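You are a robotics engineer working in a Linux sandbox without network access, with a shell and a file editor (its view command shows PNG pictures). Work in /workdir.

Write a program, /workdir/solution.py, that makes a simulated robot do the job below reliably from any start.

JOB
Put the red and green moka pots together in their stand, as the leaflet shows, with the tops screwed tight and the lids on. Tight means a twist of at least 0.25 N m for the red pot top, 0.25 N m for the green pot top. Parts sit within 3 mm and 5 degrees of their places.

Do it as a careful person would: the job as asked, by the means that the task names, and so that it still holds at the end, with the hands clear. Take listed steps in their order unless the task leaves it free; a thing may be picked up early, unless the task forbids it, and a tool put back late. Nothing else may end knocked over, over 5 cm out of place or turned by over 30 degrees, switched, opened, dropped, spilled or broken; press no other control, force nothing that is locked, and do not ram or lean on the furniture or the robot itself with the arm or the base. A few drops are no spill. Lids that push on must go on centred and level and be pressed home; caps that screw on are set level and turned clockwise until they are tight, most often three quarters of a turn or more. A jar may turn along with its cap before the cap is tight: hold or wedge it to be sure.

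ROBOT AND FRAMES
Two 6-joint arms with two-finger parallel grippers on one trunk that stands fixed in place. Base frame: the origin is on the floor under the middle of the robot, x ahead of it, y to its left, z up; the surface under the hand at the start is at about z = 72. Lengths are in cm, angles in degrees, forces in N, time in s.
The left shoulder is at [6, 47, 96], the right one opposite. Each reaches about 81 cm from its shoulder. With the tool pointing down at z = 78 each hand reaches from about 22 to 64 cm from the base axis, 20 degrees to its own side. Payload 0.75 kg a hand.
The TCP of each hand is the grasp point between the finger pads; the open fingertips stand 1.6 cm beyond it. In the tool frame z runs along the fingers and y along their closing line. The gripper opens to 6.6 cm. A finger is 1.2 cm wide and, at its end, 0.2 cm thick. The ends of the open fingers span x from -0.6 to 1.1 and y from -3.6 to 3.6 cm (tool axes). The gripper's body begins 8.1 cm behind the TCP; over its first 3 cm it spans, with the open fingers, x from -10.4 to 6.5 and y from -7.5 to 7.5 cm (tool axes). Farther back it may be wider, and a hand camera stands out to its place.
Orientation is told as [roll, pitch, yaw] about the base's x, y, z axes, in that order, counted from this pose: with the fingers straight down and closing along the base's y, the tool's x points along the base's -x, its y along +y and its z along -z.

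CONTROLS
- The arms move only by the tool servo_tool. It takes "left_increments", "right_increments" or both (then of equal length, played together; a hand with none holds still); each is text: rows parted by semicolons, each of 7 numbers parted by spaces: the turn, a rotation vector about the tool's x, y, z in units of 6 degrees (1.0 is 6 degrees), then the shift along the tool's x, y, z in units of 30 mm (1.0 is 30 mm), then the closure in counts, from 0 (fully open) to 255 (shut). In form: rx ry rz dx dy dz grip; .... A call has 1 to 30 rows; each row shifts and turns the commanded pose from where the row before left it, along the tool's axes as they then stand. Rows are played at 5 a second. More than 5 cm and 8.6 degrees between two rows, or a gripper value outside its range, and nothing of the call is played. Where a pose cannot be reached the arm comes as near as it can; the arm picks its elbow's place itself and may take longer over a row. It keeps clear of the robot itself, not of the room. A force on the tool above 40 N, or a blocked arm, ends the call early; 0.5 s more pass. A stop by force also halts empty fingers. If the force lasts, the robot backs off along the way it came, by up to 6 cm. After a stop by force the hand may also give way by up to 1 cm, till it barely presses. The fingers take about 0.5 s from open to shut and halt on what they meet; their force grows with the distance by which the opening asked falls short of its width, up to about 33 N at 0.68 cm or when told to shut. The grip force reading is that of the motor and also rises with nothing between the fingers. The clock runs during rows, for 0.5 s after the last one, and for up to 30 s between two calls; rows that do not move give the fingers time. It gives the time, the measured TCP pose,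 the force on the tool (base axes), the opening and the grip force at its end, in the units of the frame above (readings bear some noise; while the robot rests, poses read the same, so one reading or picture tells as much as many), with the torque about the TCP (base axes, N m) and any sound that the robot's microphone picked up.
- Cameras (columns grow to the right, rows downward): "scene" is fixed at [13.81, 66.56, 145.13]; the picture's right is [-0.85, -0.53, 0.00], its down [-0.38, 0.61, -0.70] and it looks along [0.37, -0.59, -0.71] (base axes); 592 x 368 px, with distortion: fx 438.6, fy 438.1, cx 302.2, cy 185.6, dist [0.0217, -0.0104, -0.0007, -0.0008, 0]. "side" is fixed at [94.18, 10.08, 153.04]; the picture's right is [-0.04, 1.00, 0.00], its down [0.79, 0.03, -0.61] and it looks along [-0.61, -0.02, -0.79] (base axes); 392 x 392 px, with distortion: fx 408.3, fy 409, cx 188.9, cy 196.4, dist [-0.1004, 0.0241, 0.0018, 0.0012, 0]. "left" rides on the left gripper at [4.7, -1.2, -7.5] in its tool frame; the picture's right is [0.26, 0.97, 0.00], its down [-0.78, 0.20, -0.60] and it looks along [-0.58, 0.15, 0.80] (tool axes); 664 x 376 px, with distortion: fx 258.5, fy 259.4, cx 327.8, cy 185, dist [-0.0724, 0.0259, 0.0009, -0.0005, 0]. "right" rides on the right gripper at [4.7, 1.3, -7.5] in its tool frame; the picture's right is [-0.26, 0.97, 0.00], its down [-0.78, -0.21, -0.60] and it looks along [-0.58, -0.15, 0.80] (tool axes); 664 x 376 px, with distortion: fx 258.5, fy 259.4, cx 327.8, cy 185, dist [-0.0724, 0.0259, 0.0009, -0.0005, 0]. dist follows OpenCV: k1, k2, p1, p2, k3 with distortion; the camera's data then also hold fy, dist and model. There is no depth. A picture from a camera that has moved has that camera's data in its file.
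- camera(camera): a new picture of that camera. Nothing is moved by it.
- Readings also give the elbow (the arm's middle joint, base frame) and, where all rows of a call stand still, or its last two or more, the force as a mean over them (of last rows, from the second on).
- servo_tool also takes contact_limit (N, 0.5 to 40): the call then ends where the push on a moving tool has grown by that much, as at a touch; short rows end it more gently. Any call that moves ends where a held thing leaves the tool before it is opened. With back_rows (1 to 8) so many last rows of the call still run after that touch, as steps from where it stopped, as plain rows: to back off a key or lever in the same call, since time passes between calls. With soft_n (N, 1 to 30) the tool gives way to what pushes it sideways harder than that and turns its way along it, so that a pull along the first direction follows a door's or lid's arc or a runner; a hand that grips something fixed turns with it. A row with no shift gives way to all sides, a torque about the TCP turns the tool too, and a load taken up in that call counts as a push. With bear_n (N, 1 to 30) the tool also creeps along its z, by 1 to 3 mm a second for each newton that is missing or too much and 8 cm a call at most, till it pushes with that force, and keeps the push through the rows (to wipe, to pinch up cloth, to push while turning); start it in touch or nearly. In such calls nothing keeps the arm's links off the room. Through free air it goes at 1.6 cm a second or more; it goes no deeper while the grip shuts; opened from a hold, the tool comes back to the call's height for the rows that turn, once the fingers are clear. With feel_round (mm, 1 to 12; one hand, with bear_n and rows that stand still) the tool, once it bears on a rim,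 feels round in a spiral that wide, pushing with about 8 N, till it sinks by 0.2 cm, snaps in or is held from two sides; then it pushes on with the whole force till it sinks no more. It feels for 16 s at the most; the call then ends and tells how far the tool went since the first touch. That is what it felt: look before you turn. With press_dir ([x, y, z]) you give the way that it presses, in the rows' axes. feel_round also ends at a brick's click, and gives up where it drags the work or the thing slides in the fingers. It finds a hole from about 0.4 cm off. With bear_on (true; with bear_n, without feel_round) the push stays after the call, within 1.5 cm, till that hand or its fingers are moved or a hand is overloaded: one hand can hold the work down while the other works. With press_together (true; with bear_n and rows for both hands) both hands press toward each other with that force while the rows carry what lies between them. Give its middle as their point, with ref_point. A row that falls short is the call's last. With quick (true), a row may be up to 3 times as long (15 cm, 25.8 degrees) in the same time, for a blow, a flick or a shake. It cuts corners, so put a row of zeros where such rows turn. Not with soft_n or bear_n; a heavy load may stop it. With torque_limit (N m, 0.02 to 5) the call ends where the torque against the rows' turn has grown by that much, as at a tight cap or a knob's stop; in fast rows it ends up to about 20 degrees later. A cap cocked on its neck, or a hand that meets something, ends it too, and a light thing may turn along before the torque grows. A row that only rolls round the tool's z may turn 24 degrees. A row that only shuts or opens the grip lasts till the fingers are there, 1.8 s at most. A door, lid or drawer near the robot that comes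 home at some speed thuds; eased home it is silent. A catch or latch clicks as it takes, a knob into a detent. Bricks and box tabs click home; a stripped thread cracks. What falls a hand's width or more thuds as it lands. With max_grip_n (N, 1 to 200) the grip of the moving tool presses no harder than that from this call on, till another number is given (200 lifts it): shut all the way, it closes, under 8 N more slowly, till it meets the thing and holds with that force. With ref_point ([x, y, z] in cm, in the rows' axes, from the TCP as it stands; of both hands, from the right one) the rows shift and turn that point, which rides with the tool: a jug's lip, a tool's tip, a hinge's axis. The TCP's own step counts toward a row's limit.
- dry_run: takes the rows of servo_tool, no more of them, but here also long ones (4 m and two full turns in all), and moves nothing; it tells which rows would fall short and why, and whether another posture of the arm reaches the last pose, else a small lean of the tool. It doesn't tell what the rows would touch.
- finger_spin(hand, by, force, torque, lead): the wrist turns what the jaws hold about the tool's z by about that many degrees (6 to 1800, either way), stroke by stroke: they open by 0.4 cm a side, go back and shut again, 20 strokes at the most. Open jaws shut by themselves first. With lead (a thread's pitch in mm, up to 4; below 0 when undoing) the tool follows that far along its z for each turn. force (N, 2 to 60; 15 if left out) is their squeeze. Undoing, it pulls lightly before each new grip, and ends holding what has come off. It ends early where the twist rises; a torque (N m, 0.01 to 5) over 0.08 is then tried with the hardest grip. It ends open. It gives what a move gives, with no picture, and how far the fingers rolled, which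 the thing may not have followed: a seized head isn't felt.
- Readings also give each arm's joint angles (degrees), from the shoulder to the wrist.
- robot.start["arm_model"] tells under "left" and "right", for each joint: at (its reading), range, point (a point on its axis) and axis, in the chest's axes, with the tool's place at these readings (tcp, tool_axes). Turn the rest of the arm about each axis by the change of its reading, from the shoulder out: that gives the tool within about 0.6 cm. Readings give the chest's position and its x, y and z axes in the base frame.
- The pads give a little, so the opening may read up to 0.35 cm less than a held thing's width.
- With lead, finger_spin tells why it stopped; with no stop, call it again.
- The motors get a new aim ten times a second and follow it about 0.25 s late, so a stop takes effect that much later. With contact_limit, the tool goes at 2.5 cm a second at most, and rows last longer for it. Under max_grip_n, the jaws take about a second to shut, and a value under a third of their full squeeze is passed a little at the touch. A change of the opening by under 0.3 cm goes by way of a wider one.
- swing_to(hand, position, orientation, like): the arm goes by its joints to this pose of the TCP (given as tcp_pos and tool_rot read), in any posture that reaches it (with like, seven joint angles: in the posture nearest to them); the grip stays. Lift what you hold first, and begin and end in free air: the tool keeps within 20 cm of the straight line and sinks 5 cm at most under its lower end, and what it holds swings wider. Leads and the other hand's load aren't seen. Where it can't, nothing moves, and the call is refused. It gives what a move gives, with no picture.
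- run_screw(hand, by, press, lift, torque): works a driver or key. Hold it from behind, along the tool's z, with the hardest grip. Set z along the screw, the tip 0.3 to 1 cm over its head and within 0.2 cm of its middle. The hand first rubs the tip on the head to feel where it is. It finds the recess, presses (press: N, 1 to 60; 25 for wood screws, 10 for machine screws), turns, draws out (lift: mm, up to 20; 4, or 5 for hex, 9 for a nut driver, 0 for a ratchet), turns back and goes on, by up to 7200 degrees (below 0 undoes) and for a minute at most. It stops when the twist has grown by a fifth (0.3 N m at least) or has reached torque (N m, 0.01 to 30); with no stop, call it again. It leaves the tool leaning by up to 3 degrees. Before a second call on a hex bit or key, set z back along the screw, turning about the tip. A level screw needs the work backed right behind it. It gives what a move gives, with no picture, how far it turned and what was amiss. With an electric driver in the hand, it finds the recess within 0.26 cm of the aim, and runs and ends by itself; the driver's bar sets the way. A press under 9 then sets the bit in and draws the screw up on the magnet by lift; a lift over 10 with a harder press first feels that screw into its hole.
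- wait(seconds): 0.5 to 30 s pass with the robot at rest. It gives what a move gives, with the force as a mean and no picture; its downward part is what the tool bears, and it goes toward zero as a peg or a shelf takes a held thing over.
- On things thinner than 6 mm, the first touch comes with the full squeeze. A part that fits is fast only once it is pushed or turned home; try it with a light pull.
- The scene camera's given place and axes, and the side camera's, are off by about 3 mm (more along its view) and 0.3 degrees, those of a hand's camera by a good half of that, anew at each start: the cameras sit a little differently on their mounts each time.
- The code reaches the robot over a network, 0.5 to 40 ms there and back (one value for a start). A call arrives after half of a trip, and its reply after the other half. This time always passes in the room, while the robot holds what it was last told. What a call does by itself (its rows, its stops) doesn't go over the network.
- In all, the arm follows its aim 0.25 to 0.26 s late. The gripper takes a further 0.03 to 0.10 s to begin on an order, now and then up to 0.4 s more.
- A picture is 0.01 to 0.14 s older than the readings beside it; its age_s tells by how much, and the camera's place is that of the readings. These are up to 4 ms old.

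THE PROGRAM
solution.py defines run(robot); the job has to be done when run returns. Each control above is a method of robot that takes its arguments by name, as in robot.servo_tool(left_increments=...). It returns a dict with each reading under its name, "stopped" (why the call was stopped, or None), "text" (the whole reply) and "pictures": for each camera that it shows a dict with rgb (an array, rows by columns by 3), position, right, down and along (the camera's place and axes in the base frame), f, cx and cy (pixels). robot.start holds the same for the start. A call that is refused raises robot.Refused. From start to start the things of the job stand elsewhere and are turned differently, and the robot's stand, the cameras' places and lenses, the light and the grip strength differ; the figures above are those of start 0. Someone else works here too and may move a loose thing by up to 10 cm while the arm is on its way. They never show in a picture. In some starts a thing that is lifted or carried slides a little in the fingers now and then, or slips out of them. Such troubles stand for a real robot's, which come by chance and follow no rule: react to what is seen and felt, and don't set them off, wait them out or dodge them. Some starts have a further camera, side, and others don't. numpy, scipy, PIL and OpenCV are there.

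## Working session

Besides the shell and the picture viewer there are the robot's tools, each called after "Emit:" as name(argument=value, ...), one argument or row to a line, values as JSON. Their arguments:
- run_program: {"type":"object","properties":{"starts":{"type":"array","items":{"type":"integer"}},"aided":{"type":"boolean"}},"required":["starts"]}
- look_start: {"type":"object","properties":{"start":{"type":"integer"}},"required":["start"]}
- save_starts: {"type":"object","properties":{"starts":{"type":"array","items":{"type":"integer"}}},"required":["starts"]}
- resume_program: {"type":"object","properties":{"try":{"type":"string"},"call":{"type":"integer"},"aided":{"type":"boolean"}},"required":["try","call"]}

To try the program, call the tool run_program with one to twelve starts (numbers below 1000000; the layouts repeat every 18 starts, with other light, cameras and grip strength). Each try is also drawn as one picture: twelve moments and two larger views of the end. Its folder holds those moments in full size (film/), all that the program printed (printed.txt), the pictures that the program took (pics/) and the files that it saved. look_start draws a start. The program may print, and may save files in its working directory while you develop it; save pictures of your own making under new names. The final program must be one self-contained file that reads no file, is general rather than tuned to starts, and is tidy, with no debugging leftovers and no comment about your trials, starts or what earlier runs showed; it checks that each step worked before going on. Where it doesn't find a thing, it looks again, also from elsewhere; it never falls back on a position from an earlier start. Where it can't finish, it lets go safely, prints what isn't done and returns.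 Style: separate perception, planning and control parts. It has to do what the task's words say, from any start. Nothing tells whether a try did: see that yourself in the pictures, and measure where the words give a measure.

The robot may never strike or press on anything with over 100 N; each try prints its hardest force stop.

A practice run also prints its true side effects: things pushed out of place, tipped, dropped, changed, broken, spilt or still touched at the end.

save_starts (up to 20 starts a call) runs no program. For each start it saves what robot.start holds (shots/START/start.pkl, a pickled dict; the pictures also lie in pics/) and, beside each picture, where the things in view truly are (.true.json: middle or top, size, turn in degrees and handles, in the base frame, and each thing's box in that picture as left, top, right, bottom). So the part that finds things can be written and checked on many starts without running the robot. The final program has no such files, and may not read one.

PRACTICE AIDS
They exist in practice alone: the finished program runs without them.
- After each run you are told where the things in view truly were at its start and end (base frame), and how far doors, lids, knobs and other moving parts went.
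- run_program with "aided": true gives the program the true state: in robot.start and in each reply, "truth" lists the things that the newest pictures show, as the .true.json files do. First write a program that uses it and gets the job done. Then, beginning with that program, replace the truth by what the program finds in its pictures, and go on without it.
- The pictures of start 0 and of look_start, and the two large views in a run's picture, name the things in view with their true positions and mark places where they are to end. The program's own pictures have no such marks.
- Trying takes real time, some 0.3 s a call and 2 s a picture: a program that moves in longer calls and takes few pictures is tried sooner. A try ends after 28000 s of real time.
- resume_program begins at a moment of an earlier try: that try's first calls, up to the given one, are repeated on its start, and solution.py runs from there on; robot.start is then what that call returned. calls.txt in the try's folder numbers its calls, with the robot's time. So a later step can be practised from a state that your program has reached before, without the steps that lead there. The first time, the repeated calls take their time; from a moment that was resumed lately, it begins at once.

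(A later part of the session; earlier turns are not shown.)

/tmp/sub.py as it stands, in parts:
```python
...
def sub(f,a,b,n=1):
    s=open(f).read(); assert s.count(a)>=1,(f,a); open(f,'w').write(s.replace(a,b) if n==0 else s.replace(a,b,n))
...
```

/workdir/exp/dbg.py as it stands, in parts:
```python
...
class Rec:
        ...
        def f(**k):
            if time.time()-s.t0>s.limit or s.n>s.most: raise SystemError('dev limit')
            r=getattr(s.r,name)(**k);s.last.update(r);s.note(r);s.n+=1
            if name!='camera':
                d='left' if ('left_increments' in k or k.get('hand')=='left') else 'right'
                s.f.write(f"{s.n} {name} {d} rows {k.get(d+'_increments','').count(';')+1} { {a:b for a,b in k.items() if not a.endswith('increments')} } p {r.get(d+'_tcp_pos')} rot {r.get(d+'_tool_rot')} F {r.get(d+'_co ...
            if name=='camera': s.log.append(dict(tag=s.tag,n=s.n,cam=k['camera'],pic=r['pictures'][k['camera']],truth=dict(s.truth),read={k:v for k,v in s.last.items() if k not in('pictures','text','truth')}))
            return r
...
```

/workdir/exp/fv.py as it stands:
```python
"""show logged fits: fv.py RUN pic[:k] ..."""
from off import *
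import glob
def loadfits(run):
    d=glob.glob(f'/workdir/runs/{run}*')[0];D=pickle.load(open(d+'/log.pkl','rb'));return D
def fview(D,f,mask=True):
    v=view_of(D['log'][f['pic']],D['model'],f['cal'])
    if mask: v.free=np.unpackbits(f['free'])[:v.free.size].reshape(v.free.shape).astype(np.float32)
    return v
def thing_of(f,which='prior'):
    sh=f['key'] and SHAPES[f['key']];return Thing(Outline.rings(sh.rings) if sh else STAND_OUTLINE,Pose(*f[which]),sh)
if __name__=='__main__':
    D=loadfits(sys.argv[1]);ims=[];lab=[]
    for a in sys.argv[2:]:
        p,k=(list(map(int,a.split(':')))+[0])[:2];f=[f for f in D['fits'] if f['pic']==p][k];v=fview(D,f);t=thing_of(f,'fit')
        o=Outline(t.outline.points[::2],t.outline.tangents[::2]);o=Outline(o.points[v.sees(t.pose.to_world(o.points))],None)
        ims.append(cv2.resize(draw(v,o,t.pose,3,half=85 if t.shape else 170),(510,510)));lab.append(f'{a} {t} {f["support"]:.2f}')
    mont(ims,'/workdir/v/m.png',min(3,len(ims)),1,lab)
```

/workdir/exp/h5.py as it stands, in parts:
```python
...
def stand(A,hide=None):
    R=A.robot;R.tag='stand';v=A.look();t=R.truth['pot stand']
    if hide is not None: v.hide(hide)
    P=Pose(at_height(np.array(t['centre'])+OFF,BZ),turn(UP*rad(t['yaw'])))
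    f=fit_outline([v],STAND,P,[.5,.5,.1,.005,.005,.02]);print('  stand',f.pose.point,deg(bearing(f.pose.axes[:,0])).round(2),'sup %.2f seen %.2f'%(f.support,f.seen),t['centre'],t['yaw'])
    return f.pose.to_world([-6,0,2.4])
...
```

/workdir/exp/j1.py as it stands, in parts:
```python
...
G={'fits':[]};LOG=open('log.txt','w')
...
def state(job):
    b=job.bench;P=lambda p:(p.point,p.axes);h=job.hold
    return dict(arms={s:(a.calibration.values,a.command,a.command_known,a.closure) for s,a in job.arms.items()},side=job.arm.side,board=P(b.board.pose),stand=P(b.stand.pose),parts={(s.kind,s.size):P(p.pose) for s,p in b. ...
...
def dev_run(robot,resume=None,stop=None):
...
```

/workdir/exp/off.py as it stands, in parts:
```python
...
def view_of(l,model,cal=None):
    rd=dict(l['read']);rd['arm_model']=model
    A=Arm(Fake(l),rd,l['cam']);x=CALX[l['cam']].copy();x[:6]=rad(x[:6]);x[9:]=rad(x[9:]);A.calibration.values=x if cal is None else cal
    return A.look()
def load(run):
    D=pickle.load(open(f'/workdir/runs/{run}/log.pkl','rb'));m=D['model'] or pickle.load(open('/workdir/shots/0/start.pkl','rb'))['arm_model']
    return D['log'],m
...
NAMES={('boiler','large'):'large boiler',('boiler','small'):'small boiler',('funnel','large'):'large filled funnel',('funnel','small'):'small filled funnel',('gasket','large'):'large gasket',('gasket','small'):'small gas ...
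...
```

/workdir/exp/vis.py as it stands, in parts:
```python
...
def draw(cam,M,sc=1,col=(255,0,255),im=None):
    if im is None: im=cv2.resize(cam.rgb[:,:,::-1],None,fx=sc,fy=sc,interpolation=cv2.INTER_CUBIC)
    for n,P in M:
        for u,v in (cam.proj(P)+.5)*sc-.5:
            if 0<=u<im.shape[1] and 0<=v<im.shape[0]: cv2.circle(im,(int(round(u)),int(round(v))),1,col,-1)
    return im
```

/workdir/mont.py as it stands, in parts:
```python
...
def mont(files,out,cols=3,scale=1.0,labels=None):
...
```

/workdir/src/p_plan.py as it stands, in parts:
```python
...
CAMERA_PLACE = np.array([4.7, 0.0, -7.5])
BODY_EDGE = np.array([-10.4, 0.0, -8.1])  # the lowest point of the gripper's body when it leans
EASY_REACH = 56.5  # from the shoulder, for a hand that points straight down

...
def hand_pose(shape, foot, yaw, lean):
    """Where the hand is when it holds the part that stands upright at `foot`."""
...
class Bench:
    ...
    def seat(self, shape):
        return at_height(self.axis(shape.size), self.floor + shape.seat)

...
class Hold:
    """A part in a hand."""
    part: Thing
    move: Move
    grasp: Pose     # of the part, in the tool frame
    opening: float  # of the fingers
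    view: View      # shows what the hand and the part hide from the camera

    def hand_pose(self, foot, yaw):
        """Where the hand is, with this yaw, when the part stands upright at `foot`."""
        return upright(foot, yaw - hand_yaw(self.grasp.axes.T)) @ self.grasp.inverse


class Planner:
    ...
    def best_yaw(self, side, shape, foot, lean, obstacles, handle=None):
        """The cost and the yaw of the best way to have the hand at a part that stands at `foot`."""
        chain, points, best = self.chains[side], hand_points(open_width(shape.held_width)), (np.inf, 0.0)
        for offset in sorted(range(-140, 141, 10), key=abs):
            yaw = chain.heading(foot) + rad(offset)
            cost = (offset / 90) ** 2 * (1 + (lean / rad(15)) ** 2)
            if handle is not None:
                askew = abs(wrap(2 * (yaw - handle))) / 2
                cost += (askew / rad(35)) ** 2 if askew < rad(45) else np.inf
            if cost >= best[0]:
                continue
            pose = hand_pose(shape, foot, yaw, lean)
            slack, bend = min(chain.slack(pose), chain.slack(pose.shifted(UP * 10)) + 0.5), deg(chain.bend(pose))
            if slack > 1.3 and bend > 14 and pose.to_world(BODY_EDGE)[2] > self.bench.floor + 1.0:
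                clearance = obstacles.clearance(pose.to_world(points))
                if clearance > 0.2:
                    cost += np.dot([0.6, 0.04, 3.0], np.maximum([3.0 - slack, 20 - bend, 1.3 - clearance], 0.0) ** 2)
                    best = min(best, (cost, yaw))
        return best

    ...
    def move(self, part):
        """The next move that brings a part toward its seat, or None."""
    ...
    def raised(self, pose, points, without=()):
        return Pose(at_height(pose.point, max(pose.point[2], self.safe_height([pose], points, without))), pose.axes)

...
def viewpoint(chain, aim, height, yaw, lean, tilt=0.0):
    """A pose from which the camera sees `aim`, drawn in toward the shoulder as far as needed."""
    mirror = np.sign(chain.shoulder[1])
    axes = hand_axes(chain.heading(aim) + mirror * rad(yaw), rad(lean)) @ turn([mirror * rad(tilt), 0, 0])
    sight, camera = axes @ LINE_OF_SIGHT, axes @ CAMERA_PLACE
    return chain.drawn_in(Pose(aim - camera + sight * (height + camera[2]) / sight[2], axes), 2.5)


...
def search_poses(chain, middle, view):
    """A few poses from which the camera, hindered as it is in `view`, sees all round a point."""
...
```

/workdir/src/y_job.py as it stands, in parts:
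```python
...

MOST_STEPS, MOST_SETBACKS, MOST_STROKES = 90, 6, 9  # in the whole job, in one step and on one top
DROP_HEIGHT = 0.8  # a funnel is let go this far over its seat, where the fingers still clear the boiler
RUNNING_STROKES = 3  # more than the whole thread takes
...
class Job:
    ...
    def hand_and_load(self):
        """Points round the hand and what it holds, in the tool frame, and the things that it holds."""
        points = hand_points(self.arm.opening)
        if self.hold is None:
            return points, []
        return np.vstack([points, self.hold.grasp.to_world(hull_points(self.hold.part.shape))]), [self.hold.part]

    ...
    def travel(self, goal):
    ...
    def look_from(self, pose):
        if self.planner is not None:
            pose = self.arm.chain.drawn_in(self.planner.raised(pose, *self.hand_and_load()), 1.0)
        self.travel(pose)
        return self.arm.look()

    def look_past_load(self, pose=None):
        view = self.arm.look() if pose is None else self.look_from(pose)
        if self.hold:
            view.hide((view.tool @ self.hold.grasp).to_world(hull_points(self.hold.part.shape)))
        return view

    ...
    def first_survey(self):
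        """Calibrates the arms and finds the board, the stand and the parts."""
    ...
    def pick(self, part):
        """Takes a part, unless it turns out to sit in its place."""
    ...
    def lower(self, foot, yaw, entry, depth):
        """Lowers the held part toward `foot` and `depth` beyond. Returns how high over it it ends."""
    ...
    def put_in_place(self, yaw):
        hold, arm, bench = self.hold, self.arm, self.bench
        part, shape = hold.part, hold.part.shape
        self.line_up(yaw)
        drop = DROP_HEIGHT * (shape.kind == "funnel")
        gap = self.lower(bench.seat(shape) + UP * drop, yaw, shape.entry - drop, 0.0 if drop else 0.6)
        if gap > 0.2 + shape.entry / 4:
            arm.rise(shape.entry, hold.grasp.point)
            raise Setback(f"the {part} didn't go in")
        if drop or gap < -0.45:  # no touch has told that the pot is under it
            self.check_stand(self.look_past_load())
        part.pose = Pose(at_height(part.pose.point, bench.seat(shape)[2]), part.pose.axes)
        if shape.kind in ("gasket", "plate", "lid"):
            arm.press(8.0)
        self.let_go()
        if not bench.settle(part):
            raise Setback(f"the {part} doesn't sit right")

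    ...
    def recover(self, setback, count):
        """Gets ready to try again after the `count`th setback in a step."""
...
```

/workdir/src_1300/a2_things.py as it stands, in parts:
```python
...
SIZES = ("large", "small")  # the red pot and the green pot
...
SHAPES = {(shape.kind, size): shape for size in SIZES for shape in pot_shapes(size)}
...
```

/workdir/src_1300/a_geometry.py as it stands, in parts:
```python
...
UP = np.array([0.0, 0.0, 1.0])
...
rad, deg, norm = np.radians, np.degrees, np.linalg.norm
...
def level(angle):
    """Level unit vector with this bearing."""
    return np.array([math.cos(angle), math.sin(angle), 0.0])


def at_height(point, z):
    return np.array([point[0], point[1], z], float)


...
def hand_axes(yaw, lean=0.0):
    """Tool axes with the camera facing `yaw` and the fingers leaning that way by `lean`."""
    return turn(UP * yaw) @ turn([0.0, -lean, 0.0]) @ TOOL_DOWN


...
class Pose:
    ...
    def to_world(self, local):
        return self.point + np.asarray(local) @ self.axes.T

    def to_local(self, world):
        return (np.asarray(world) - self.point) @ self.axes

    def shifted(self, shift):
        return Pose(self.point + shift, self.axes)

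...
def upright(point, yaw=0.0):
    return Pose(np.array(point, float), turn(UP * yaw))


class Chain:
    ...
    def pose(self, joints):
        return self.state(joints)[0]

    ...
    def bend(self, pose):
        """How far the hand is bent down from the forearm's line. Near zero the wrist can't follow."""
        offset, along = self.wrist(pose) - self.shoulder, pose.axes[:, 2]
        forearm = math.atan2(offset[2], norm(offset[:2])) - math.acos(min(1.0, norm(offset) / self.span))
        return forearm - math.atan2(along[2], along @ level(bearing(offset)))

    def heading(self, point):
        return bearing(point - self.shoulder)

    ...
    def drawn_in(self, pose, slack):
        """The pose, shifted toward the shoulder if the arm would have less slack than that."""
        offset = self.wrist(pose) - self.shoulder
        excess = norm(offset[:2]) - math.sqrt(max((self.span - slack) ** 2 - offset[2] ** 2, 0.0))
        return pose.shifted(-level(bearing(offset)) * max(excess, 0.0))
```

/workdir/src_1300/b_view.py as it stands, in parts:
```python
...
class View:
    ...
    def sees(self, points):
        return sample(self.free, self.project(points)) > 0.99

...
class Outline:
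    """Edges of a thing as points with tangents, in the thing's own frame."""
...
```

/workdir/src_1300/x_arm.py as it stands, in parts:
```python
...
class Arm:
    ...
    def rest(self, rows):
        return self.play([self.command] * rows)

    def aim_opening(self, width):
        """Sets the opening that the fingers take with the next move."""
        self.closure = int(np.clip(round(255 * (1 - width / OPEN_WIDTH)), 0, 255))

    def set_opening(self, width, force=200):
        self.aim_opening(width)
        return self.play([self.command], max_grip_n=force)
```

View /workdir/runs/028_start74/film.png

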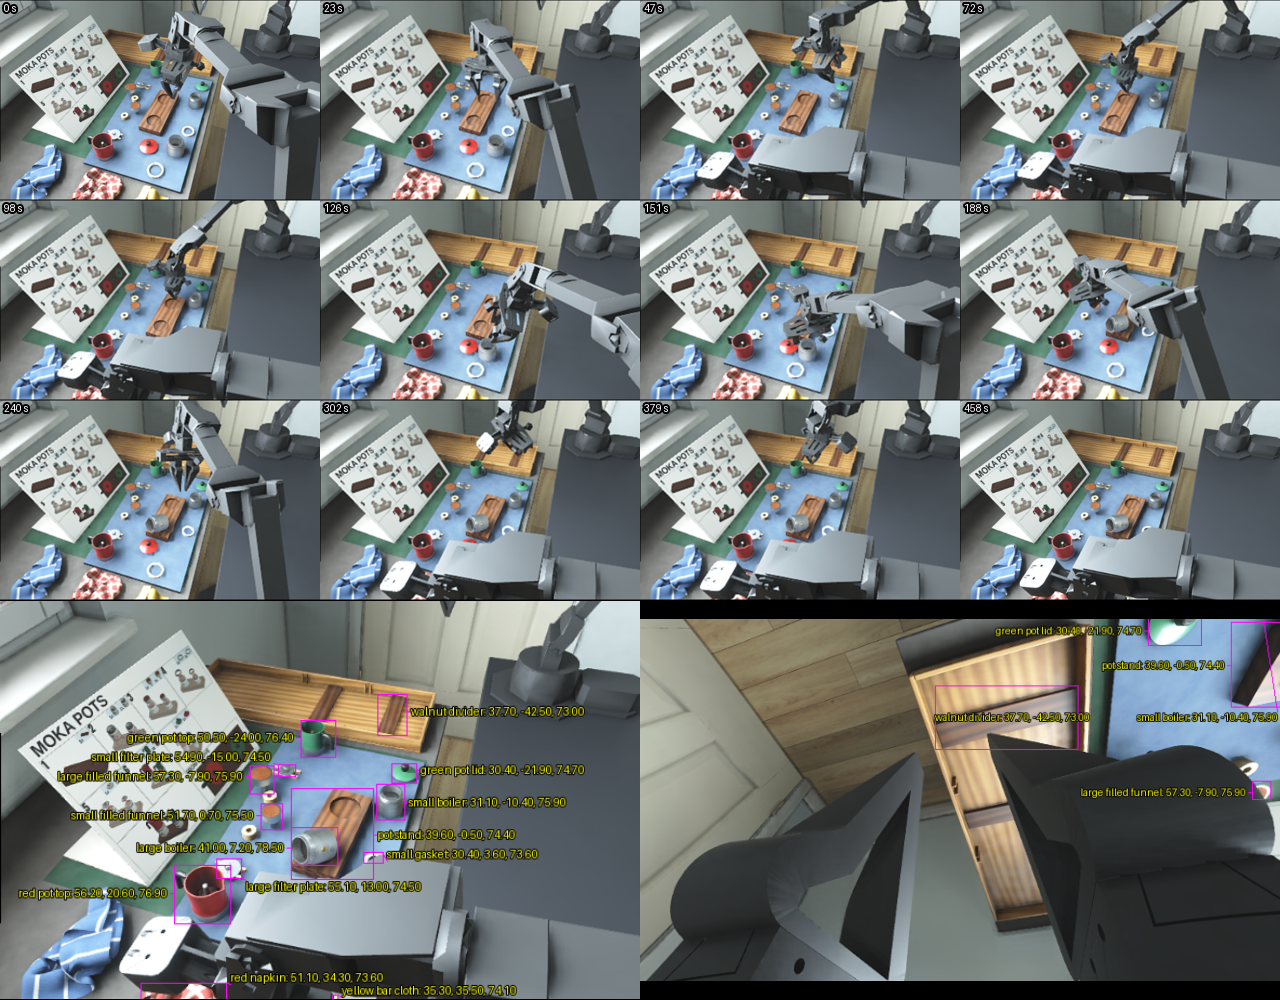

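```bash
cd /workdir/exp && python3 - <<'E'
from fv import *
D=loadfits('033_start118');cal=[f for f in D['fits'] if f['pic']==37][0]['cal']
ims=[];lab=[]
for i in range(32,72):
    l=D['log'][i]
    if l['cam']!='left': continue
    v=view_of(l,D['model'],cal);c=np.array([[52.5,8.7,75.5]])
    if v.sees(c+np.array([(x,y,0) for x in(-2,2) for y in (-2,2)])).all():
        ims.append(draw(v,Outline(c,None),upright([0,0,0]),3,half=60));lab.append(i)
print(lab);mont(ims[:12],'/workdir/v/m.png',4,1,lab)
E
```

```text
[32, 35, 37, 38, 39, 40, 41, 43, 48, 50, 52, 53]
```

View /workdir/v/m.png

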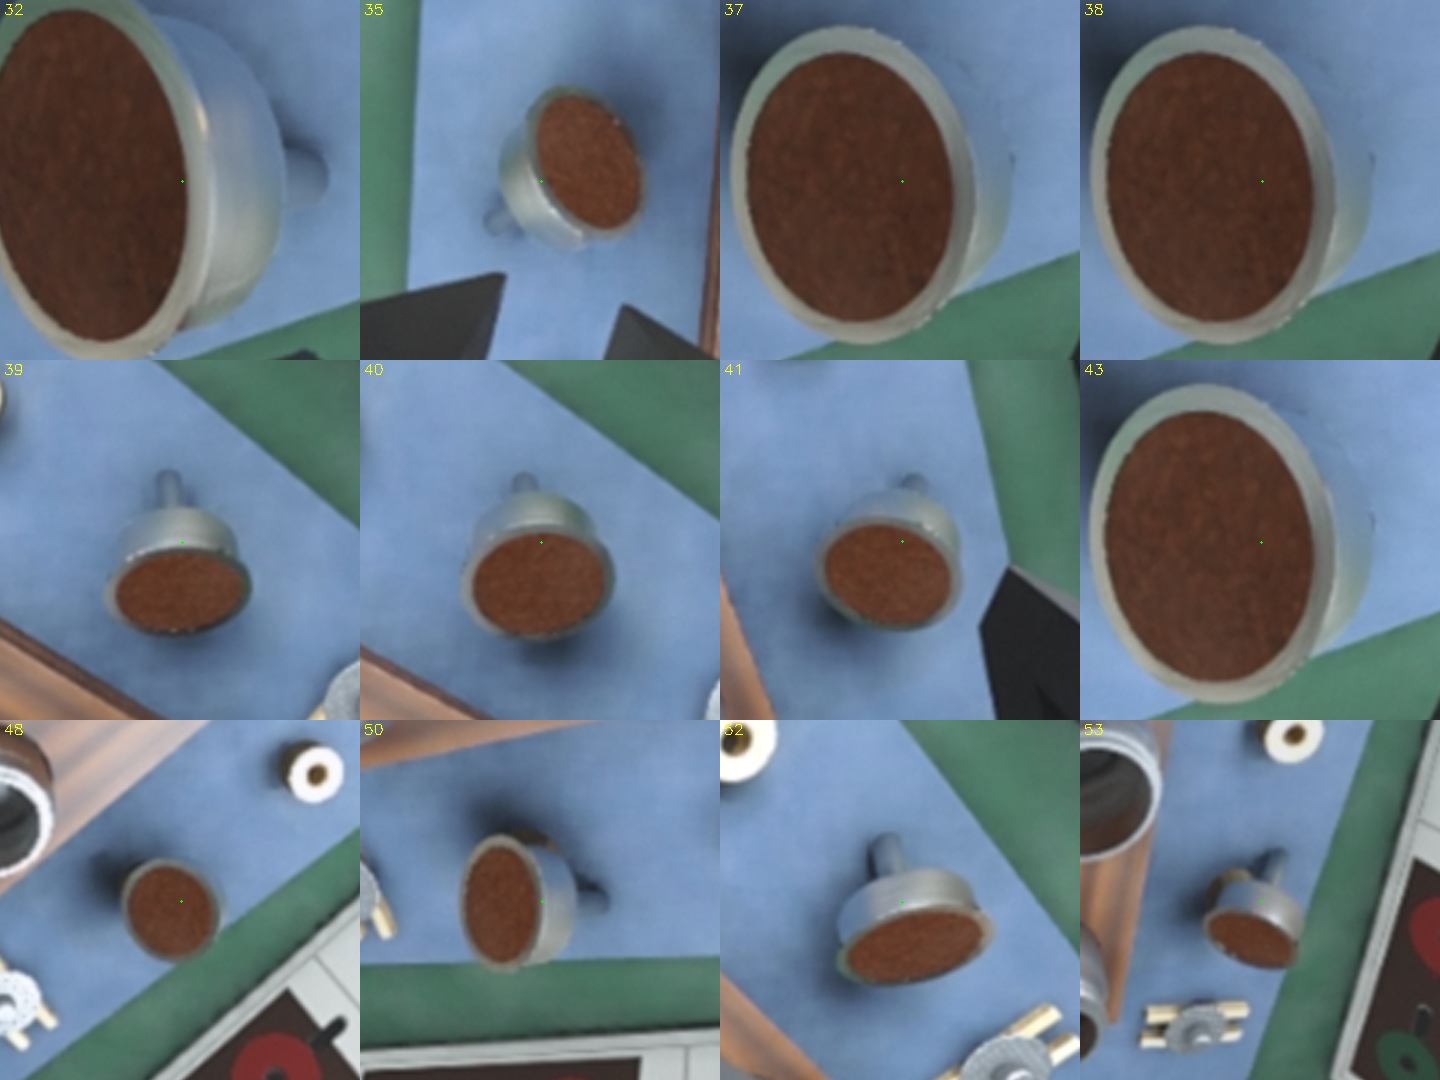

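```bash
cd /workdir && python3 - <<'E'
import sys;sys.path.insert(0,'exp')
from sub import *
sub('src/y_job.py',"MOST_STEPS, MOST_SETBACKS, MOST_STROKES = 90, 6, 9 ","MOST_STEPS, MOST_SETBACKS, MOST_STROKES = 100, 9, 9 ")
sub('src/y_job.py','''DROP_HEIGHT = 0.8 ''','''MOST_GAP = {"boiler": 0.65, "funnel": 0.95, "gasket": 0.3, "plate": 0.28, "top": 0.55, "lid": 0.38}  # to let go at
DROP_HEIGHT = 0.8 ''')
sub('src/y_job.py','''        gap = self.lower(bench.seat(shape) + UP * drop, yaw, shape.entry - drop, 0.0 if drop else 0.6)
        if gap > 0.2 + shape.entry / 4:
''','''        aside = 0.08 * level(hold.misses * rad(137)) * (hold.misses > 1)
        gap = self.lower(bench.seat(shape) + aside + UP * drop, yaw, shape.entry - drop, 0.0 if drop else 0.6)
        if gap > MOST_GAP[shape.kind]:
            hold.misses += 1
''')
sub('src/p_plan.py','''    grasp: Pose     # of the part, in the tool frame
    opening: float  # of the fingers
    view: View      # shows what the hand and the part hide from the camera
''','''    grasp: Pose      # of the part, in the tool frame
    opening: float   # of the fingers
    view: View       # shows what the hand and the part hide from the camera
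    misses: int = 0  # how often it didn't go into its place
''')
sub('src/p_plan.py','''BODY_EDGE = np.array([-10.4, 0.0, -8.1])  # the lowest point of the gripper's body when it leans
''','')
sub('src/p_plan.py'," and pose.to_world(BODY_EDGE)[2] > self.bench.floor + 1.0:",":")
E
cat > exp/drop1.py <<'E'
# drop parts and photograph them
def work(job):
    job.first_survey();R=G['R'];rng=np.random.default_rng(int(abs(job.bench.stand.pose.point[0])*1000));b=job.bench;G['drops']=[]
    keys=[(k,s) for k in('boiler','funnel','top') for s in SIZES];rng.shuffle(keys)
    for key in keys:
        key=tuple(map(str,key));part=b.parts[SHAPES[key]]
        try:
            try: job.pick(part)
            except Setback as e:
                job.recover(e,1);job.pick(part)
            A=job.arm;h=job.hold
            s=rng.uniform(0,1)**2;aim=part.pose.point*(1-s)+b.seat(part.shape)*s
            yaw=A.chain.heading(aim)+rad(rng.uniform(-50,50))
            p=h.hand_pose(at_height(aim,b.floor+3),yaw);p=Pose(p.point,hand_axes(yaw,min(rad(62),h.move.lean+rad(rng.uniform(40,60) if key[0]!='funnel' else rng.uniform(0,25)))))
            p=A.chain.drawn_in(job.planner.raised(p,*job.hand_and_load()),2)
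            while A.chain.bend(p)<rad(14): p=p.shifted(-level(A.chain.heading(p.point)))
            p=job.planner.raised(p,*job.hand_and_load())
            if np.any(np.abs(b.board.pose.to_local(p.point)[:2])>[20,13]):
                p=job.planner.raised(Pose(at_height(b.board.pose.to_world([14*np.sign(A.chain.shoulder[1]),7,0]),b.floor+7),p.axes),*job.hand_and_load())
            job.travel(p);part.pose=A.pose@h.grasp;job.hold=None;A.set_opening(6.6);A.rest(8);A.aim_opening(1.5)
            point=at_height(part.pose.point,b.floor);i0=len(R.log)
            poses=search_poses(A.chain,point,job.look_past_load())
            for q in poses: job.look_past_load(q)
            c=np.array(R.truth[NAMES[key]]['centre']);i1=len(R.log)
            if c[2]>70:
                for y,l,t in((-70,10,0),(0,20,0),(70,10,0),(0,-25,0)): job.look_from(viewpoint(A.chain,c,13,y,l,t))
            t=R.truth[NAMES[key]];print(key,'from',part.pose.point.round(0),t['centre'],t['tilt'])
            G['drops'].append(dict(key=key,near=point,pics=(i0,i1,len(R.log)),truth=t,state=copy.deepcopy(state(job))))
            part.pose=upright(at_height(c,b.floor+1))
            pickle.dump(G['drops'],open('drops.pkl','wb'))
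        except (Setback,Impasse) as e:
            print('skip',key,e)
            if job.hold: job.hold=None;job.arm.set_opening(6.6)
Job.work=work
Job.left_undone=lambda j:[]
def run(robot): dev_run(robot)
E
./build.sh core exp/j1.py exp/drop1.py && cd exp && python3 - <<'E'
from off import *
m=pickle.load(open('/workdir/shots/0/start.pkl','rb'))['arm_model']
print(m['left']['range'],m['right']['range'])
E
```

```text
[[-175.0, 175.0], [-104.0, 70.0], [0.0, 0.0], [2.0, 178.0], [-175.0, 175.0], [-105.0, 126.0], [-175.0, 175.0]] [[-175.0, 175.0], [-104.0, 70.0], [0.0, 0.0], [2.0, 178.0], [-175.0, 175.0], [-105.0, 126.0], [-175.0, 175.0]]
```

Emit:
run_program(
  starts=[120,121,122,123,124,125,126,127],
  aided=true,
)

```text
start 120: the program ran to its end; ended at 438 s after 300 calls; force stops 0; side effects: none; picture: runs/034_start120/film.png
truly, at the start (base frame, cm): pot stand middle [43.9, 7.2, 74.4], turned -90.0 degrees; large boiler middle [32.4, 20.9, 76.3], turned -90.0 degrees; large filled funnel middle [57.2, 14.0, 75.9], turned 171.0 degrees; large gasket middle [40.8, -10.1, 73.6], turned -40.0 degrees; large filter plate middle [54.9, 21.2, 74.5], turned -90.0 degrees; red pot lid middle [36.0, 31.0, 74.7], turned 109.0 degrees; small boiler middle [29.3, -2.8, 75.9], turned 117.0 degrees; small filled funnel middle [56.6, 28.3, 75.5], turned 125.0 degrees; small gasket middle [32.4, 11.7, 73.6], turned -90.0 degrees; small filter plate middle [54.9, -6.8, 74.5], turned -90.0 degrees; green pot lid middle [31.8, -14.6, 74.7], turned 30.0 degrees; red pot top middle [46.4, 26.0, 76.9], turned 74.0 degrees; green pot top middle [51.3, -14.7, 76.4], turned 145.0 degrees; walnut divider middle [37.7, -32.5, 73.0], turned -90.0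 degrees; moka parts board middle [43.4, 7.2, 73.4], turned -90.0 degrees; walnut divider middle [55.0, -32.5, 73.0], turned -90.0 degrees
truly, at the end (base frame, cm): pot stand middle [43.9, 7.2, 74.4], turned -90.0 degrees; large boiler middle [12.3, 13.9, 7.7], turned -47.0 degrees; large filled funnel middle [50.9, 13.8, 74.7], turned 140.0 degrees; large gasket middle [41.6, -10.4, 73.6], turned -39.0 degrees; large filter plate middle [55.1, 21.4, 74.5], turned -85.0 degrees; red pot lid middle [36.0, 31.0, 74.7], turned 109.0 degrees; small boiler middle [41.0, 24.0, 75.7], turned -149.0 degrees; small filled funnel middle [58.9, 26.0, 74.6], turned -149.0 degrees; small gasket middle [32.4, 11.7, 73.6], turned -90.0 degrees; small filter plate middle [54.9, -6.8, 74.5], turned -90.0 degrees; green pot lid middle [31.8, -14.6, 74.7], turned 30.0 degrees; red pot top middle [38.3, 19.1, 77.0], turned 7.0 degrees; green pot top middle [35.8, -11.3, 75.5], turned 100.0 degrees; yellow bar cloth middle [35.3, 45.5, 74.1]; walnut divider middle [37.7, -32.5, 73.0], turned -90.0 degrees; red napkin middle [51.1, 44.3, 73.6]
('boiler', 'small') from [38. 19. 83.] [42.1, 24.5, 75.8] 90
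('funnel', 'small') from [56. 23. 78.] [58.9, 26.0, 74.6] 65
('funnel', 'large') from [51. 12. 78.] [50.9, 13.8, 74.7] 65
('top', 'large') from [41. 23. 84.] [37.8, 18.5, 77.1] 63
('boiler', 'large') from [38. 18. 86.] [12.3, 13.9, 7.7] 0
('top', 'small') from [40. -6. 77.] [35.8, -11.3, 75.5] 89
Both pots are put together.
calls 300 pics 90 t 437.6 real 247

start 121: the program ran to its end; ended at 455 s after 306 calls; force stops 0; side effects: none; picture: runs/034_start121/film.png
truly, at the start (base frame, cm): pot stand middle [40.8, 12.3, 74.4], turned -91.0 degrees; large boiler middle [29.4, 26.1, 76.3], turned -91.0 degrees; large filled funnel middle [54.1, 9.6, 75.9], turned -165.0 degrees; large gasket middle [29.2, 7.9, 73.6], turned -91.0 degrees; large filter plate middle [51.9, 26.2, 74.5], turned -91.0 degrees; red pot lid middle [29.5, 35.4, 74.7], turned -91.0 degrees; small boiler middle [29.1, -1.3, 75.9], turned -91.0 degrees; small filled funnel middle [49.7, -11.1, 75.5], turned 79.0 degrees; small gasket middle [29.3, 16.9, 73.6], turned -91.0 degrees; small filter plate middle [51.6, -1.8, 74.5], turned -91.0 degrees; green pot lid middle [29.0, -10.6, 74.7], turned -91.0 degrees; red pot top middle [38.7, 36.0, 76.9], turned 107.0 degrees; green pot top middle [41.0, -6.0, 76.4], turned 149.0 degrees; walnut divider middle [32.7, -27.5, 73.0], turned -90.0 degrees; moka parts board middle [40.3, 12.3, 73.4], turned -91.0 degrees; walnut divider middle [50.0, -27.5, 73.0], turned -90.0 degrees
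truly, at the end (base frame, cm): pot stand middle [40.8, 12.3, 74.4], turned -91.0 degrees; large boiler middle [39.7, 16.3, 78.4], turned -52.0 degrees; large filled funnel middle [52.0, 11.1, 74.7], turned -172.0 degrees; large gasket middle [29.2, 7.9, 73.6], turned -91.0 degrees; large filter plate middle [51.9, 26.2, 74.5], turned -91.0 degrees; red pot lid middle [29.5, 35.4, 74.7], turned -91.0 degrees; small boiler middle [33.8, 28.1, 75.8], turned -153.0 degrees; small filled funnel middle [48.1, -7.9, 75.5], turned 39.0 degrees; small gasket middle [29.3, 16.9, 73.6], turned -91.0 degrees; small filter plate middle [51.6, -1.8, 74.5], turned -91.0 degrees; green pot lid middle [29.0, -10.6, 74.7], turned -91.0 degrees; red pot top middle [27.9, 22.1, 75.7], turned 41.0 degrees; green pot top middle [39.4, 21.5, 79.0], turned 129.0 degrees; yellow bar cloth middle [30.4, 50.4, 74.1]; red napkin middle [46.1, 49.2, 73.6]; walnut divider middle [32.7, -27.5, 73.0], turned -90.0 degrees
('boiler', 'large') from [44. 19. 80.] [38.9, 17.3, 78.3] 73
('funnel', 'large') from [53.  9. 78.] [52.0, 11.1, 74.7] 65
('top', 'large') from [37. 22. 81.] [27.9, 22.1, 75.7] 89
('boiler', 'small') from [36. 24. 85.] [34.8, 25.0, 76.8] 38
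('funnel', 'small') from [48. -8. 81.] [48.1, -7.9, 75.5] 0
('top', 'small') from [33. 23. 86.] [39.4, 21.5, 79.0] 90
Both pots are put together.
calls 306 pics 88 t 455.0 real 247

start 122: the program ran to its end; ended at 220 s after 152 calls; force stops 0; side effects: none; picture: runs/034_start122/film.png
truly, at the start (base frame, cm): pot stand middle [47.6, 11.9, 74.4], turned 86.0 degrees; large boiler middle [34.0, 30.7, 76.3], turned -90.0 degrees; large filled funnel middle [57.7, 38.7, 75.9], turned -178.0 degrees; large gasket middle [34.0, 12.5, 73.6], turned -90.0 degrees; large filter plate middle [56.5, 31.0, 74.5], turned -90.0 degrees; red pot lid middle [34.8, 40.7, 74.7], turned 116.0 degrees; small boiler middle [36.1, 2.2, 75.9], turned -13.0 degrees; small filled funnel middle [43.2, 26.7, 75.5], turned 115.0 degrees; small gasket middle [31.7, 23.2, 73.6], turned -118.0 degrees; small filter plate middle [56.5, 3.0, 74.5], turned -90.0 degrees; green pot lid middle [34.0, -6.0, 74.7], turned -90.0 degrees; red pot top middle [47.5, 40.0, 76.9], turned 54.0 degrees; green pot top middle [51.9, -5.4, 76.4], turned -18.0 degrees; moka parts board middle [45.0, 17.0, 73.4], turned -90.0 degrees; walnut divider middle [37.7, -22.5, 73.0], turned -90.0 degrees
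truly, at the end (base frame, cm): pot stand middle [47.6, 11.9, 74.4], turned 86.0 degrees; large boiler middle [34.0, 30.7, 76.3], turned -90.0 degrees; large filled funnel middle [57.7, 38.7, 75.9], turned -179.0 degrees; large gasket middle [34.0, 12.5, 73.6], turned -90.0 degrees; large filter plate middle [56.5, 31.0, 74.5], turned -90.0 degrees; red pot lid middle [34.8, 40.7, 74.7], turned 116.0 degrees; small boiler middle [36.1, 2.2, 75.9], turned -13.0 degrees; small filled funnel middle [43.4, 26.4, 75.5], turned 115.0 degrees; small gasket middle [31.7, 23.2, 73.6], turned -118.0 degrees; small filter plate middle [56.5, 3.0, 74.5], turned -90.0 degrees; green pot lid middle [34.0, -6.0, 74.7], turned -90.0 degrees; red pot top middle [47.6, 27.5, 76.8], turned 43.0 degrees; green pot top middle [51.9, -5.4, 76.4], turned -18.0 degrees; walnut divider middle [37.7, -22.5, 73.0], turned -90.0 degrees; yellow bar cloth middle [35.4, 55.4, 74.1]; walnut divider middle [55.0, -22.5, 73.0], turned -90.0 degrees
skip ('top', 'large') the left hand didn't get where it was sent
skip ('funnel', 'large') the left hand didn't get where it was sent
skip ('boiler', 'large') the left hand didn't get where it was sent
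skip ('boiler', 'small') the left hand didn't get where it was sent
skip ('funnel', 'small') the left hand didn't get where it was sent
skip ('top', 'small') the left hand didn't get where it was sent
Stopped: the left hand didn't get where it was sent
Both pots are put together.
calls 152 pics 25 t 220.1 real 125

start 123: the program ran to its end; ended at 143 s after 81 calls; force stops 0; side effects: none; picture: runs/034_start123/film.png
truly, at the start (base frame, cm): pot stand middle [40.5, 17.0, 74.4], turned -90.0 degrees; large boiler middle [29.0, 30.7, 76.3], turned -90.0 degrees; large filled funnel middle [49.1, 20.6, 75.9], turned 68.0 degrees; large gasket middle [28.0, 14.0, 73.6], turned 29.0 degrees; large filter plate middle [51.5, 31.0, 74.5], turned -90.0 degrees; red pot lid middle [26.1, 42.7, 74.7], turned -2.0 degrees; small boiler middle [29.0, 3.3, 75.9], turned -90.0 degrees; small filled funnel middle [35.5, 2.7, 75.5], turned -87.0 degrees; small gasket middle [29.0, 21.5, 73.6], turned -90.0 degrees; small filter plate middle [51.5, 3.0, 74.5], turned -90.0 degrees; green pot lid middle [27.9, -5.7, 74.7], turned -104.0 degrees; red pot top middle [42.9, 36.3, 76.9], turned 86.0 degrees; green pot top middle [46.6, -5.6, 76.4], turned 24.0 degrees; moka parts board middle [40.0, 17.0, 73.4], turned -90.0 degrees; walnut divider middle [32.7, -22.5, 73.0], turned -90.0 degrees; walnut divider middle [50.0, -22.5, 73.0], turned -90.0 degrees
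truly, at the end (base frame, cm): pot stand middle [40.5, 17.0, 74.4], turned -90.0 degrees; large boiler middle [29.0, 30.7, 76.3], turned -90.0 degrees; large filled funnel middle [49.1, 20.6, 75.9], turned 68.0 degrees; large gasket middle [28.0, 14.0, 73.6], turned 29.0 degrees; large filter plate middle [51.5, 31.0, 74.5], turned -90.0 degrees; red pot lid middle [26.1, 42.7, 74.7], turned -2.0 degrees; small boiler middle [29.0, 3.3, 75.9], turned -90.0 degrees; small filled funnel middle [35.5, 2.7, 75.5], turned -87.0 degrees; small gasket middle [29.0, 21.5, 73.6], turned -90.0 degrees; small filter plate middle [51.5, 3.0, 74.5], turned -90.0 degrees; green pot lid middle [27.9, -5.7, 74.7], turned -104.0 degrees; red pot top middle [40.9, 29.6, 76.9], turned 143.0 degrees; green pot top middle [46.7, -5.6, 76.4], turned 24.0 degrees; yellow bar cloth middle [30.4, 55.4, 74.1]; red napkin middle [46.1, 54.2, 73.6]; walnut divider middle [32.7, -22.5, 73.0], turned -90.0 degrees
skip ('top', 'large') the left hand didn't get where it was sent
skip ('boiler', 'small') the left hand didn't get where it was sent
skip ('boiler', 'large') the left hand didn't get where it was sent
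skip ('funnel', 'large') the left hand didn't get where it was sent
skip ('top', 'small') the left hand didn't get where it was sent
skip ('funnel', 'small') the left hand didn't get where it was sent
Stopped: the left hand didn't get where it was sent
Both pots are put together.
calls 81 pics 24 t 142.9 real 96

start 124: the program ran to its end; ended at 414 s after 280 calls; force stops 0; side effects: pot large boiler is still touched; picture: runs/034_start124/film.png
truly, at the start (base frame, cm): pot stand middle [40.2, 22.9, 74.4], turned -90.0 degrees; large boiler middle [28.6, 36.6, 76.3], turned -90.0 degrees; large filled funnel middle [53.8, 20.0, 75.9], turned 148.0 degrees; large gasket middle [29.8, 19.0, 73.6], turned -122.0 degrees; large filter plate middle [51.1, 37.0, 74.5], turned -90.0 degrees; red pot lid middle [28.4, 48.2, 74.7], turned 149.0 degrees; small boiler middle [30.3, 10.3, 75.9], turned -32.0 degrees; small filled funnel middle [54.1, 27.0, 75.5], turned -178.0 degrees; small gasket middle [28.6, 27.4, 73.6], turned -90.0 degrees; small filter plate middle [51.3, 9.0, 74.5], turned -90.0 degrees; green pot lid middle [29.8, -1.1, 74.7], turned -18.0 degrees; red pot top middle [41.5, 45.5, 76.9], turned 125.0 degrees; green pot top middle [42.7, 5.1, 76.4], turned 106.0 degrees; moka parts board middle [39.7, 22.9, 73.4], turned -90.0 degrees; walnut divider middle [32.7, -17.5, 73.0], turned -90.0 degrees; red napkin middle [46.1, 59.2, 73.6]
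truly, at the end (base frame, cm): pot stand middle [40.2, 22.9, 74.4], turned -90.0 degrees; large boiler middle [19.4, 34.2, 75.0], turned 129.0 degrees; large filled funnel middle [50.3, 22.4, 74.7], turned 140.0 degrees; large gasket middle [29.8, 19.0, 73.6], turned -122.0 degrees; large filter plate middle [51.1, 37.0, 74.5], turned -90.0 degrees; red pot lid middle [28.4, 48.2, 74.7], turned 149.0 degrees; small boiler middle [44.1, 40.4, 75.8], turned -119.0 degrees; small filled funnel middle [32.0, 30.4, 75.5], turned -119.0 degrees; small gasket middle [28.6, 26.3, 73.6], turned -116.0 degrees; small filter plate middle [51.3, 9.0, 74.5], turned -90.0 degrees; green pot lid middle [29.8, -1.1, 74.7], turned -18.0 degrees; red pot top middle [39.8, 37.6, 76.9], turned 171.0 degrees; green pot top middle [31.7, 25.0, 75.4], turned -7.0 degrees; moka parts board middle [39.7, 22.9, 73.4], turned -90.0 degrees; yellow bar cloth middle [30.4, 60.4, 74.1]; red napkin middle [46.1, 59.2, 73.6]
('funnel', 'large') from [52. 21. 77.] [50.3, 22.4, 74.7] 65
('boiler', 'small') from [36. 36. 81.] [43.3, 39.1, 75.8] 90
('top', 'large') from [37. 38. 79.] [38.2, 38.2, 78.1] 19
('funnel', 'small') from [34. 37. 84.] [31.4, 31.3, 75.5] 180
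('top', 'small') from [35. 33. 86.] [31.7, 25.0, 75.4] 86
skip ('boiler', 'large') the left hand didn't get where it was sent
Stopped: the left hand didn't get where it was sent
Both pots are put together.
calls 280 pics 85 t 414.5 real 234

start 125: the program ran to its end; ended at 279 s after 198 calls; force stops 0; side effects: none; picture: runs/034_start125/film.png
truly, at the start (base frame, cm): pot stand middle [44.9, 6.9, 74.4], turned -91.0 degrees; large boiler middle [33.5, 20.8, 76.3], turned -91.0 degrees; large filled funnel middle [53.4, -13.9, 75.9], turned 26.0 degrees; large gasket middle [32.3, -0.5, 73.6], turned 74.0 degrees; large filter plate middle [56.0, 20.8, 74.5], turned -91.0 degrees; red pot lid middle [33.7, 30.1, 74.7], turned -91.0 degrees; small boiler middle [30.3, -8.8, 75.9], turned -180.0 degrees; small filled funnel middle [55.6, 27.1, 75.5], turned 107.0 degrees; small gasket middle [32.9, 9.7, 73.6], turned -174.0 degrees; small filter plate middle [55.7, -7.2, 74.5], turned -91.0 degrees; green pot lid middle [30.4, -16.5, 74.7], turned -2.0 degrees; red pot top middle [44.6, 29.0, 76.9], turned 104.0 degrees; green pot top middle [43.9, -10.3, 76.4], turned 51.0 degrees; moka parts board middle [44.4, 6.9, 73.4], turned -91.0 degrees; walnut divider middle [37.7, -32.5, 73.0], turned -90.0 degrees; yellow bar cloth middle [35.4, 45.4, 74.1]
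truly, at the end (base frame, cm): pot stand middle [44.9, 6.9, 74.4], turned -91.0 degrees; large boiler middle [41.6, 20.5, 76.3], turned -57.0 degrees; large filled funnel middle [53.4, -13.9, 75.9], turned 26.0 degrees; large gasket middle [32.3, -0.5, 73.6], turned 74.0 degrees; large filter plate middle [56.1, 20.8, 74.5], turned -91.0 degrees; red pot lid middle [33.7, 30.1, 74.7], turned -91.0 degrees; small boiler middle [30.3, -8.8, 75.9], turned -180.0 degrees; small filled funnel middle [78.7, 18.4, 73.9], turned -12.0 degrees; small gasket middle [32.9, 9.7, 73.6], turned -174.0 degrees; small filter plate middle [55.7, -7.2, 74.5], turned -91.0 degrees; green pot lid middle [30.4, -16.5, 74.7], turned -2.0 degrees; red pot top middle [48.9, 18.7, 76.5], turned 75.0 degrees; green pot top middle [40.9, -6.9, 76.4], turned 20.0 degrees; yellow bar cloth middle [35.4, 45.4, 74.1]; walnut divider middle [37.7, -32.5, 73.0], turned -90.0 degrees; red napkin middle [51.1, 44.2, 73.6]
('top', 'small') from [42. -6. 79.] [40.9, -6.9, 76.4] 0
('boiler', 'large') from [41. 21. 78.] [41.6, 20.5, 76.3] 0
('funnel', 'small') from [54. 20. 77.] [52.0, 21.9, 74.8] 81
skip ('top', 'large') the left hand didn't get where it was sent
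skip ('boiler', 'small') the left hand didn't get where it was sent
skip ('funnel', 'large') the left hand didn't get where it was sent
Stopped: the left hand didn't get where it was sent
Both pots are put together.
calls 198 pics 58 t 278.6 real 158

start 126: the program ran to its end; ended at 122 s after 85 calls; force stops 0; side effects: none; picture: runs/034_start126/film.png
truly, at the start (base frame, cm): pot stand middle [44.9, 9.1, 74.4], turned -90.0 degrees; large boiler middle [33.3, 22.7, 76.3], turned -90.0 degrees; large filled funnel middle [57.7, 32.9, 75.9], turned -165.0 degrees; large gasket middle [33.4, 4.5, 73.6], turned -90.0 degrees; large filter plate middle [55.8, 23.1, 74.5], turned -90.0 degrees; red pot lid middle [31.0, 32.5, 74.7], turned -89.0 degrees; small boiler middle [36.0, -4.4, 75.9], turned -176.0 degrees; small filled funnel middle [55.4, -13.8, 75.5], turned 5.0 degrees; small gasket middle [33.3, 13.5, 73.6], turned -90.0 degrees; small filter plate middle [55.9, -4.9, 74.5], turned -90.0 degrees; green pot lid middle [35.3, -14.2, 74.7], turned 121.0 degrees; red pot top middle [45.8, 30.1, 76.9], turned -180.0 degrees; green pot top middle [46.1, -11.9, 76.4], turned -180.0 degrees; moka parts board middle [44.4, 9.1, 73.4], turned -90.0 degrees; walnut divider middle [37.7, -32.5, 73.0], turned -90.0 degrees; yellow bar cloth middle [35.3, 45.5, 74.1]
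truly, at the end (base frame, cm): pot stand middle [44.9, 9.1, 74.4], turned -90.0 degrees; large boiler middle [33.3, 22.7, 76.3], turned -90.0 degrees; large filled funnel middle [57.7, 32.9, 75.9], turned -165.0 degrees; large gasket middle [33.4, 4.5, 73.6], turned -90.0 degrees; large filter plate middle [55.8, 23.1, 74.5], turned -90.0 degrees; red pot lid middle [31.0, 32.5, 74.7], turned -89.0 degrees; small boiler middle [36.0, -4.4, 75.9], turned -176.0 degrees; small filled funnel middle [55.4, -13.8, 75.5], turned 5.0 degrees; small gasket middle [33.3, 13.5, 73.6], turned -90.0 degrees; small filter plate middle [55.9, -4.9, 74.5], turned -90.0 degrees; green pot lid middle [35.3, -14.2, 74.7], turned 121.0 degrees; red pot top middle [44.8, 22.8, 76.9], turned 156.0 degrees; green pot top middle [46.1, -11.9, 76.4], turned -180.0 degrees; walnut divider middle [37.7, -32.5, 73.0], turned -90.0 degrees; walnut divider middle [55.0, -32.5, 73.0], turned -90.0 degrees; moka parts board middle [44.4, 9.1, 73.4], turned -90.0 degrees
skip ('top', 'large') the left hand didn't get where it was sent
skip ('boiler', 'large') the left hand didn't get where it was sent
skip ('boiler', 'small') the left hand didn't get where it was sent
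skip ('top', 'small') the left hand didn't get where it was sent
skip ('funnel', 'small') the left hand didn't get where it was sent
skip ('funnel', 'large') the left hand didn't get where it was sent
Stopped: the left hand didn't get where it was sent
Both pots are put together.
calls 85 pics 24 t 122.4 real 91

start 127: the program ran to its end; ended at 314 s after 206 calls; force stops 0; side effects: pot large boiler on the floor; picture: runs/034_start127/film.png
truly, at the start (base frame, cm): pot stand middle [43.9, 7.4, 74.4], turned -89.0 degrees; large boiler middle [32.2, 20.9, 76.3], turned -89.0 degrees; large filled funnel middle [54.5, -15.8, 75.9], turned 42.0 degrees; large gasket middle [29.8, -1.4, 73.6], turned -141.0 degrees; large filter plate middle [54.7, 21.6, 74.5], turned -89.0 degrees; red pot lid middle [32.1, 30.2, 74.7], turned -89.0 degrees; small boiler middle [31.1, 13.6, 75.9], turned 177.0 degrees; small filled funnel middle [54.8, 12.6, 75.5], turned -89.0 degrees; small gasket middle [54.2, 6.1, 73.6], turned 34.0 degrees; small filter plate middle [55.1, -6.4, 74.5], turned -89.0 degrees; green pot lid middle [32.8, -15.8, 74.7], turned -89.0 degrees; red pot top middle [51.7, 32.7, 76.9], turned -6.0 degrees; green pot top middle [42.5, -9.5, 76.4], turned -22.0 degrees; walnut divider middle [37.7, -32.5, 73.0], turned -90.0 degrees; moka parts board middle [43.4, 7.4, 73.4], turned -89.0 degrees; walnut divider middle [55.0, -32.5, 73.0], turned -90.0 degrees
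truly, at the end (base frame, cm): pot stand middle [43.9, 7.4, 74.4], turned -89.0 degrees; large boiler middle [24.3, 32.1, 3.0], turned 8.0 degrees; large filled funnel middle [31.7, -5.1, 76.4], turned 160.0 degrees; large gasket middle [29.8, -1.4, 73.6], turned -141.0 degrees; large filter plate middle [54.7, 21.6, 74.5], turned -89.0 degrees; red pot lid middle [32.0, 30.3, 74.7], turned -89.0 degrees; small boiler middle [31.1, 13.6, 75.9], turned 177.0 degrees; small filled funnel middle [53.1, 5.0, 74.7], turned -74.0 degrees; small gasket middle [54.2, 6.1, 73.6], turned 34.0 degrees; small filter plate middle [55.1, -6.4, 74.5], turned -89.0 degrees; green pot lid middle [32.8, -15.8, 74.7], turned -89.0 degrees; red pot top middle [37.6, 26.2, 75.8], turned -7.0 degrees; green pot top middle [42.5, -9.5, 76.4], turned -22.0 degrees; yellow bar cloth middle [35.4, 45.4, 74.1]; red napkin middle [51.1, 44.2, 73.6]; cork ring middle [55.0, 64.5, 72.7], turned -90.0 degrees
('boiler', 'large') from [37. 18. 79.] [35.2, 21.7, 76.2] 90
('funnel', 'small') from [49.  5. 78.] [53.0, 5.1, 74.7] 74
skip ('funnel', 'large') the right hand didn't get where it was sent
('top', 'large') from [41. 20. 86.] [37.6, 26.2, 75.8] 89
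skip ('top', 'small') the right hand didn't get where it was sent
skip ('boiler', 'small') the right hand didn't get where it was sent
Stopped: the right hand didn't get where it was sent
Both pots are put together.
calls 206 pics 58 t 313.9 real 182
```

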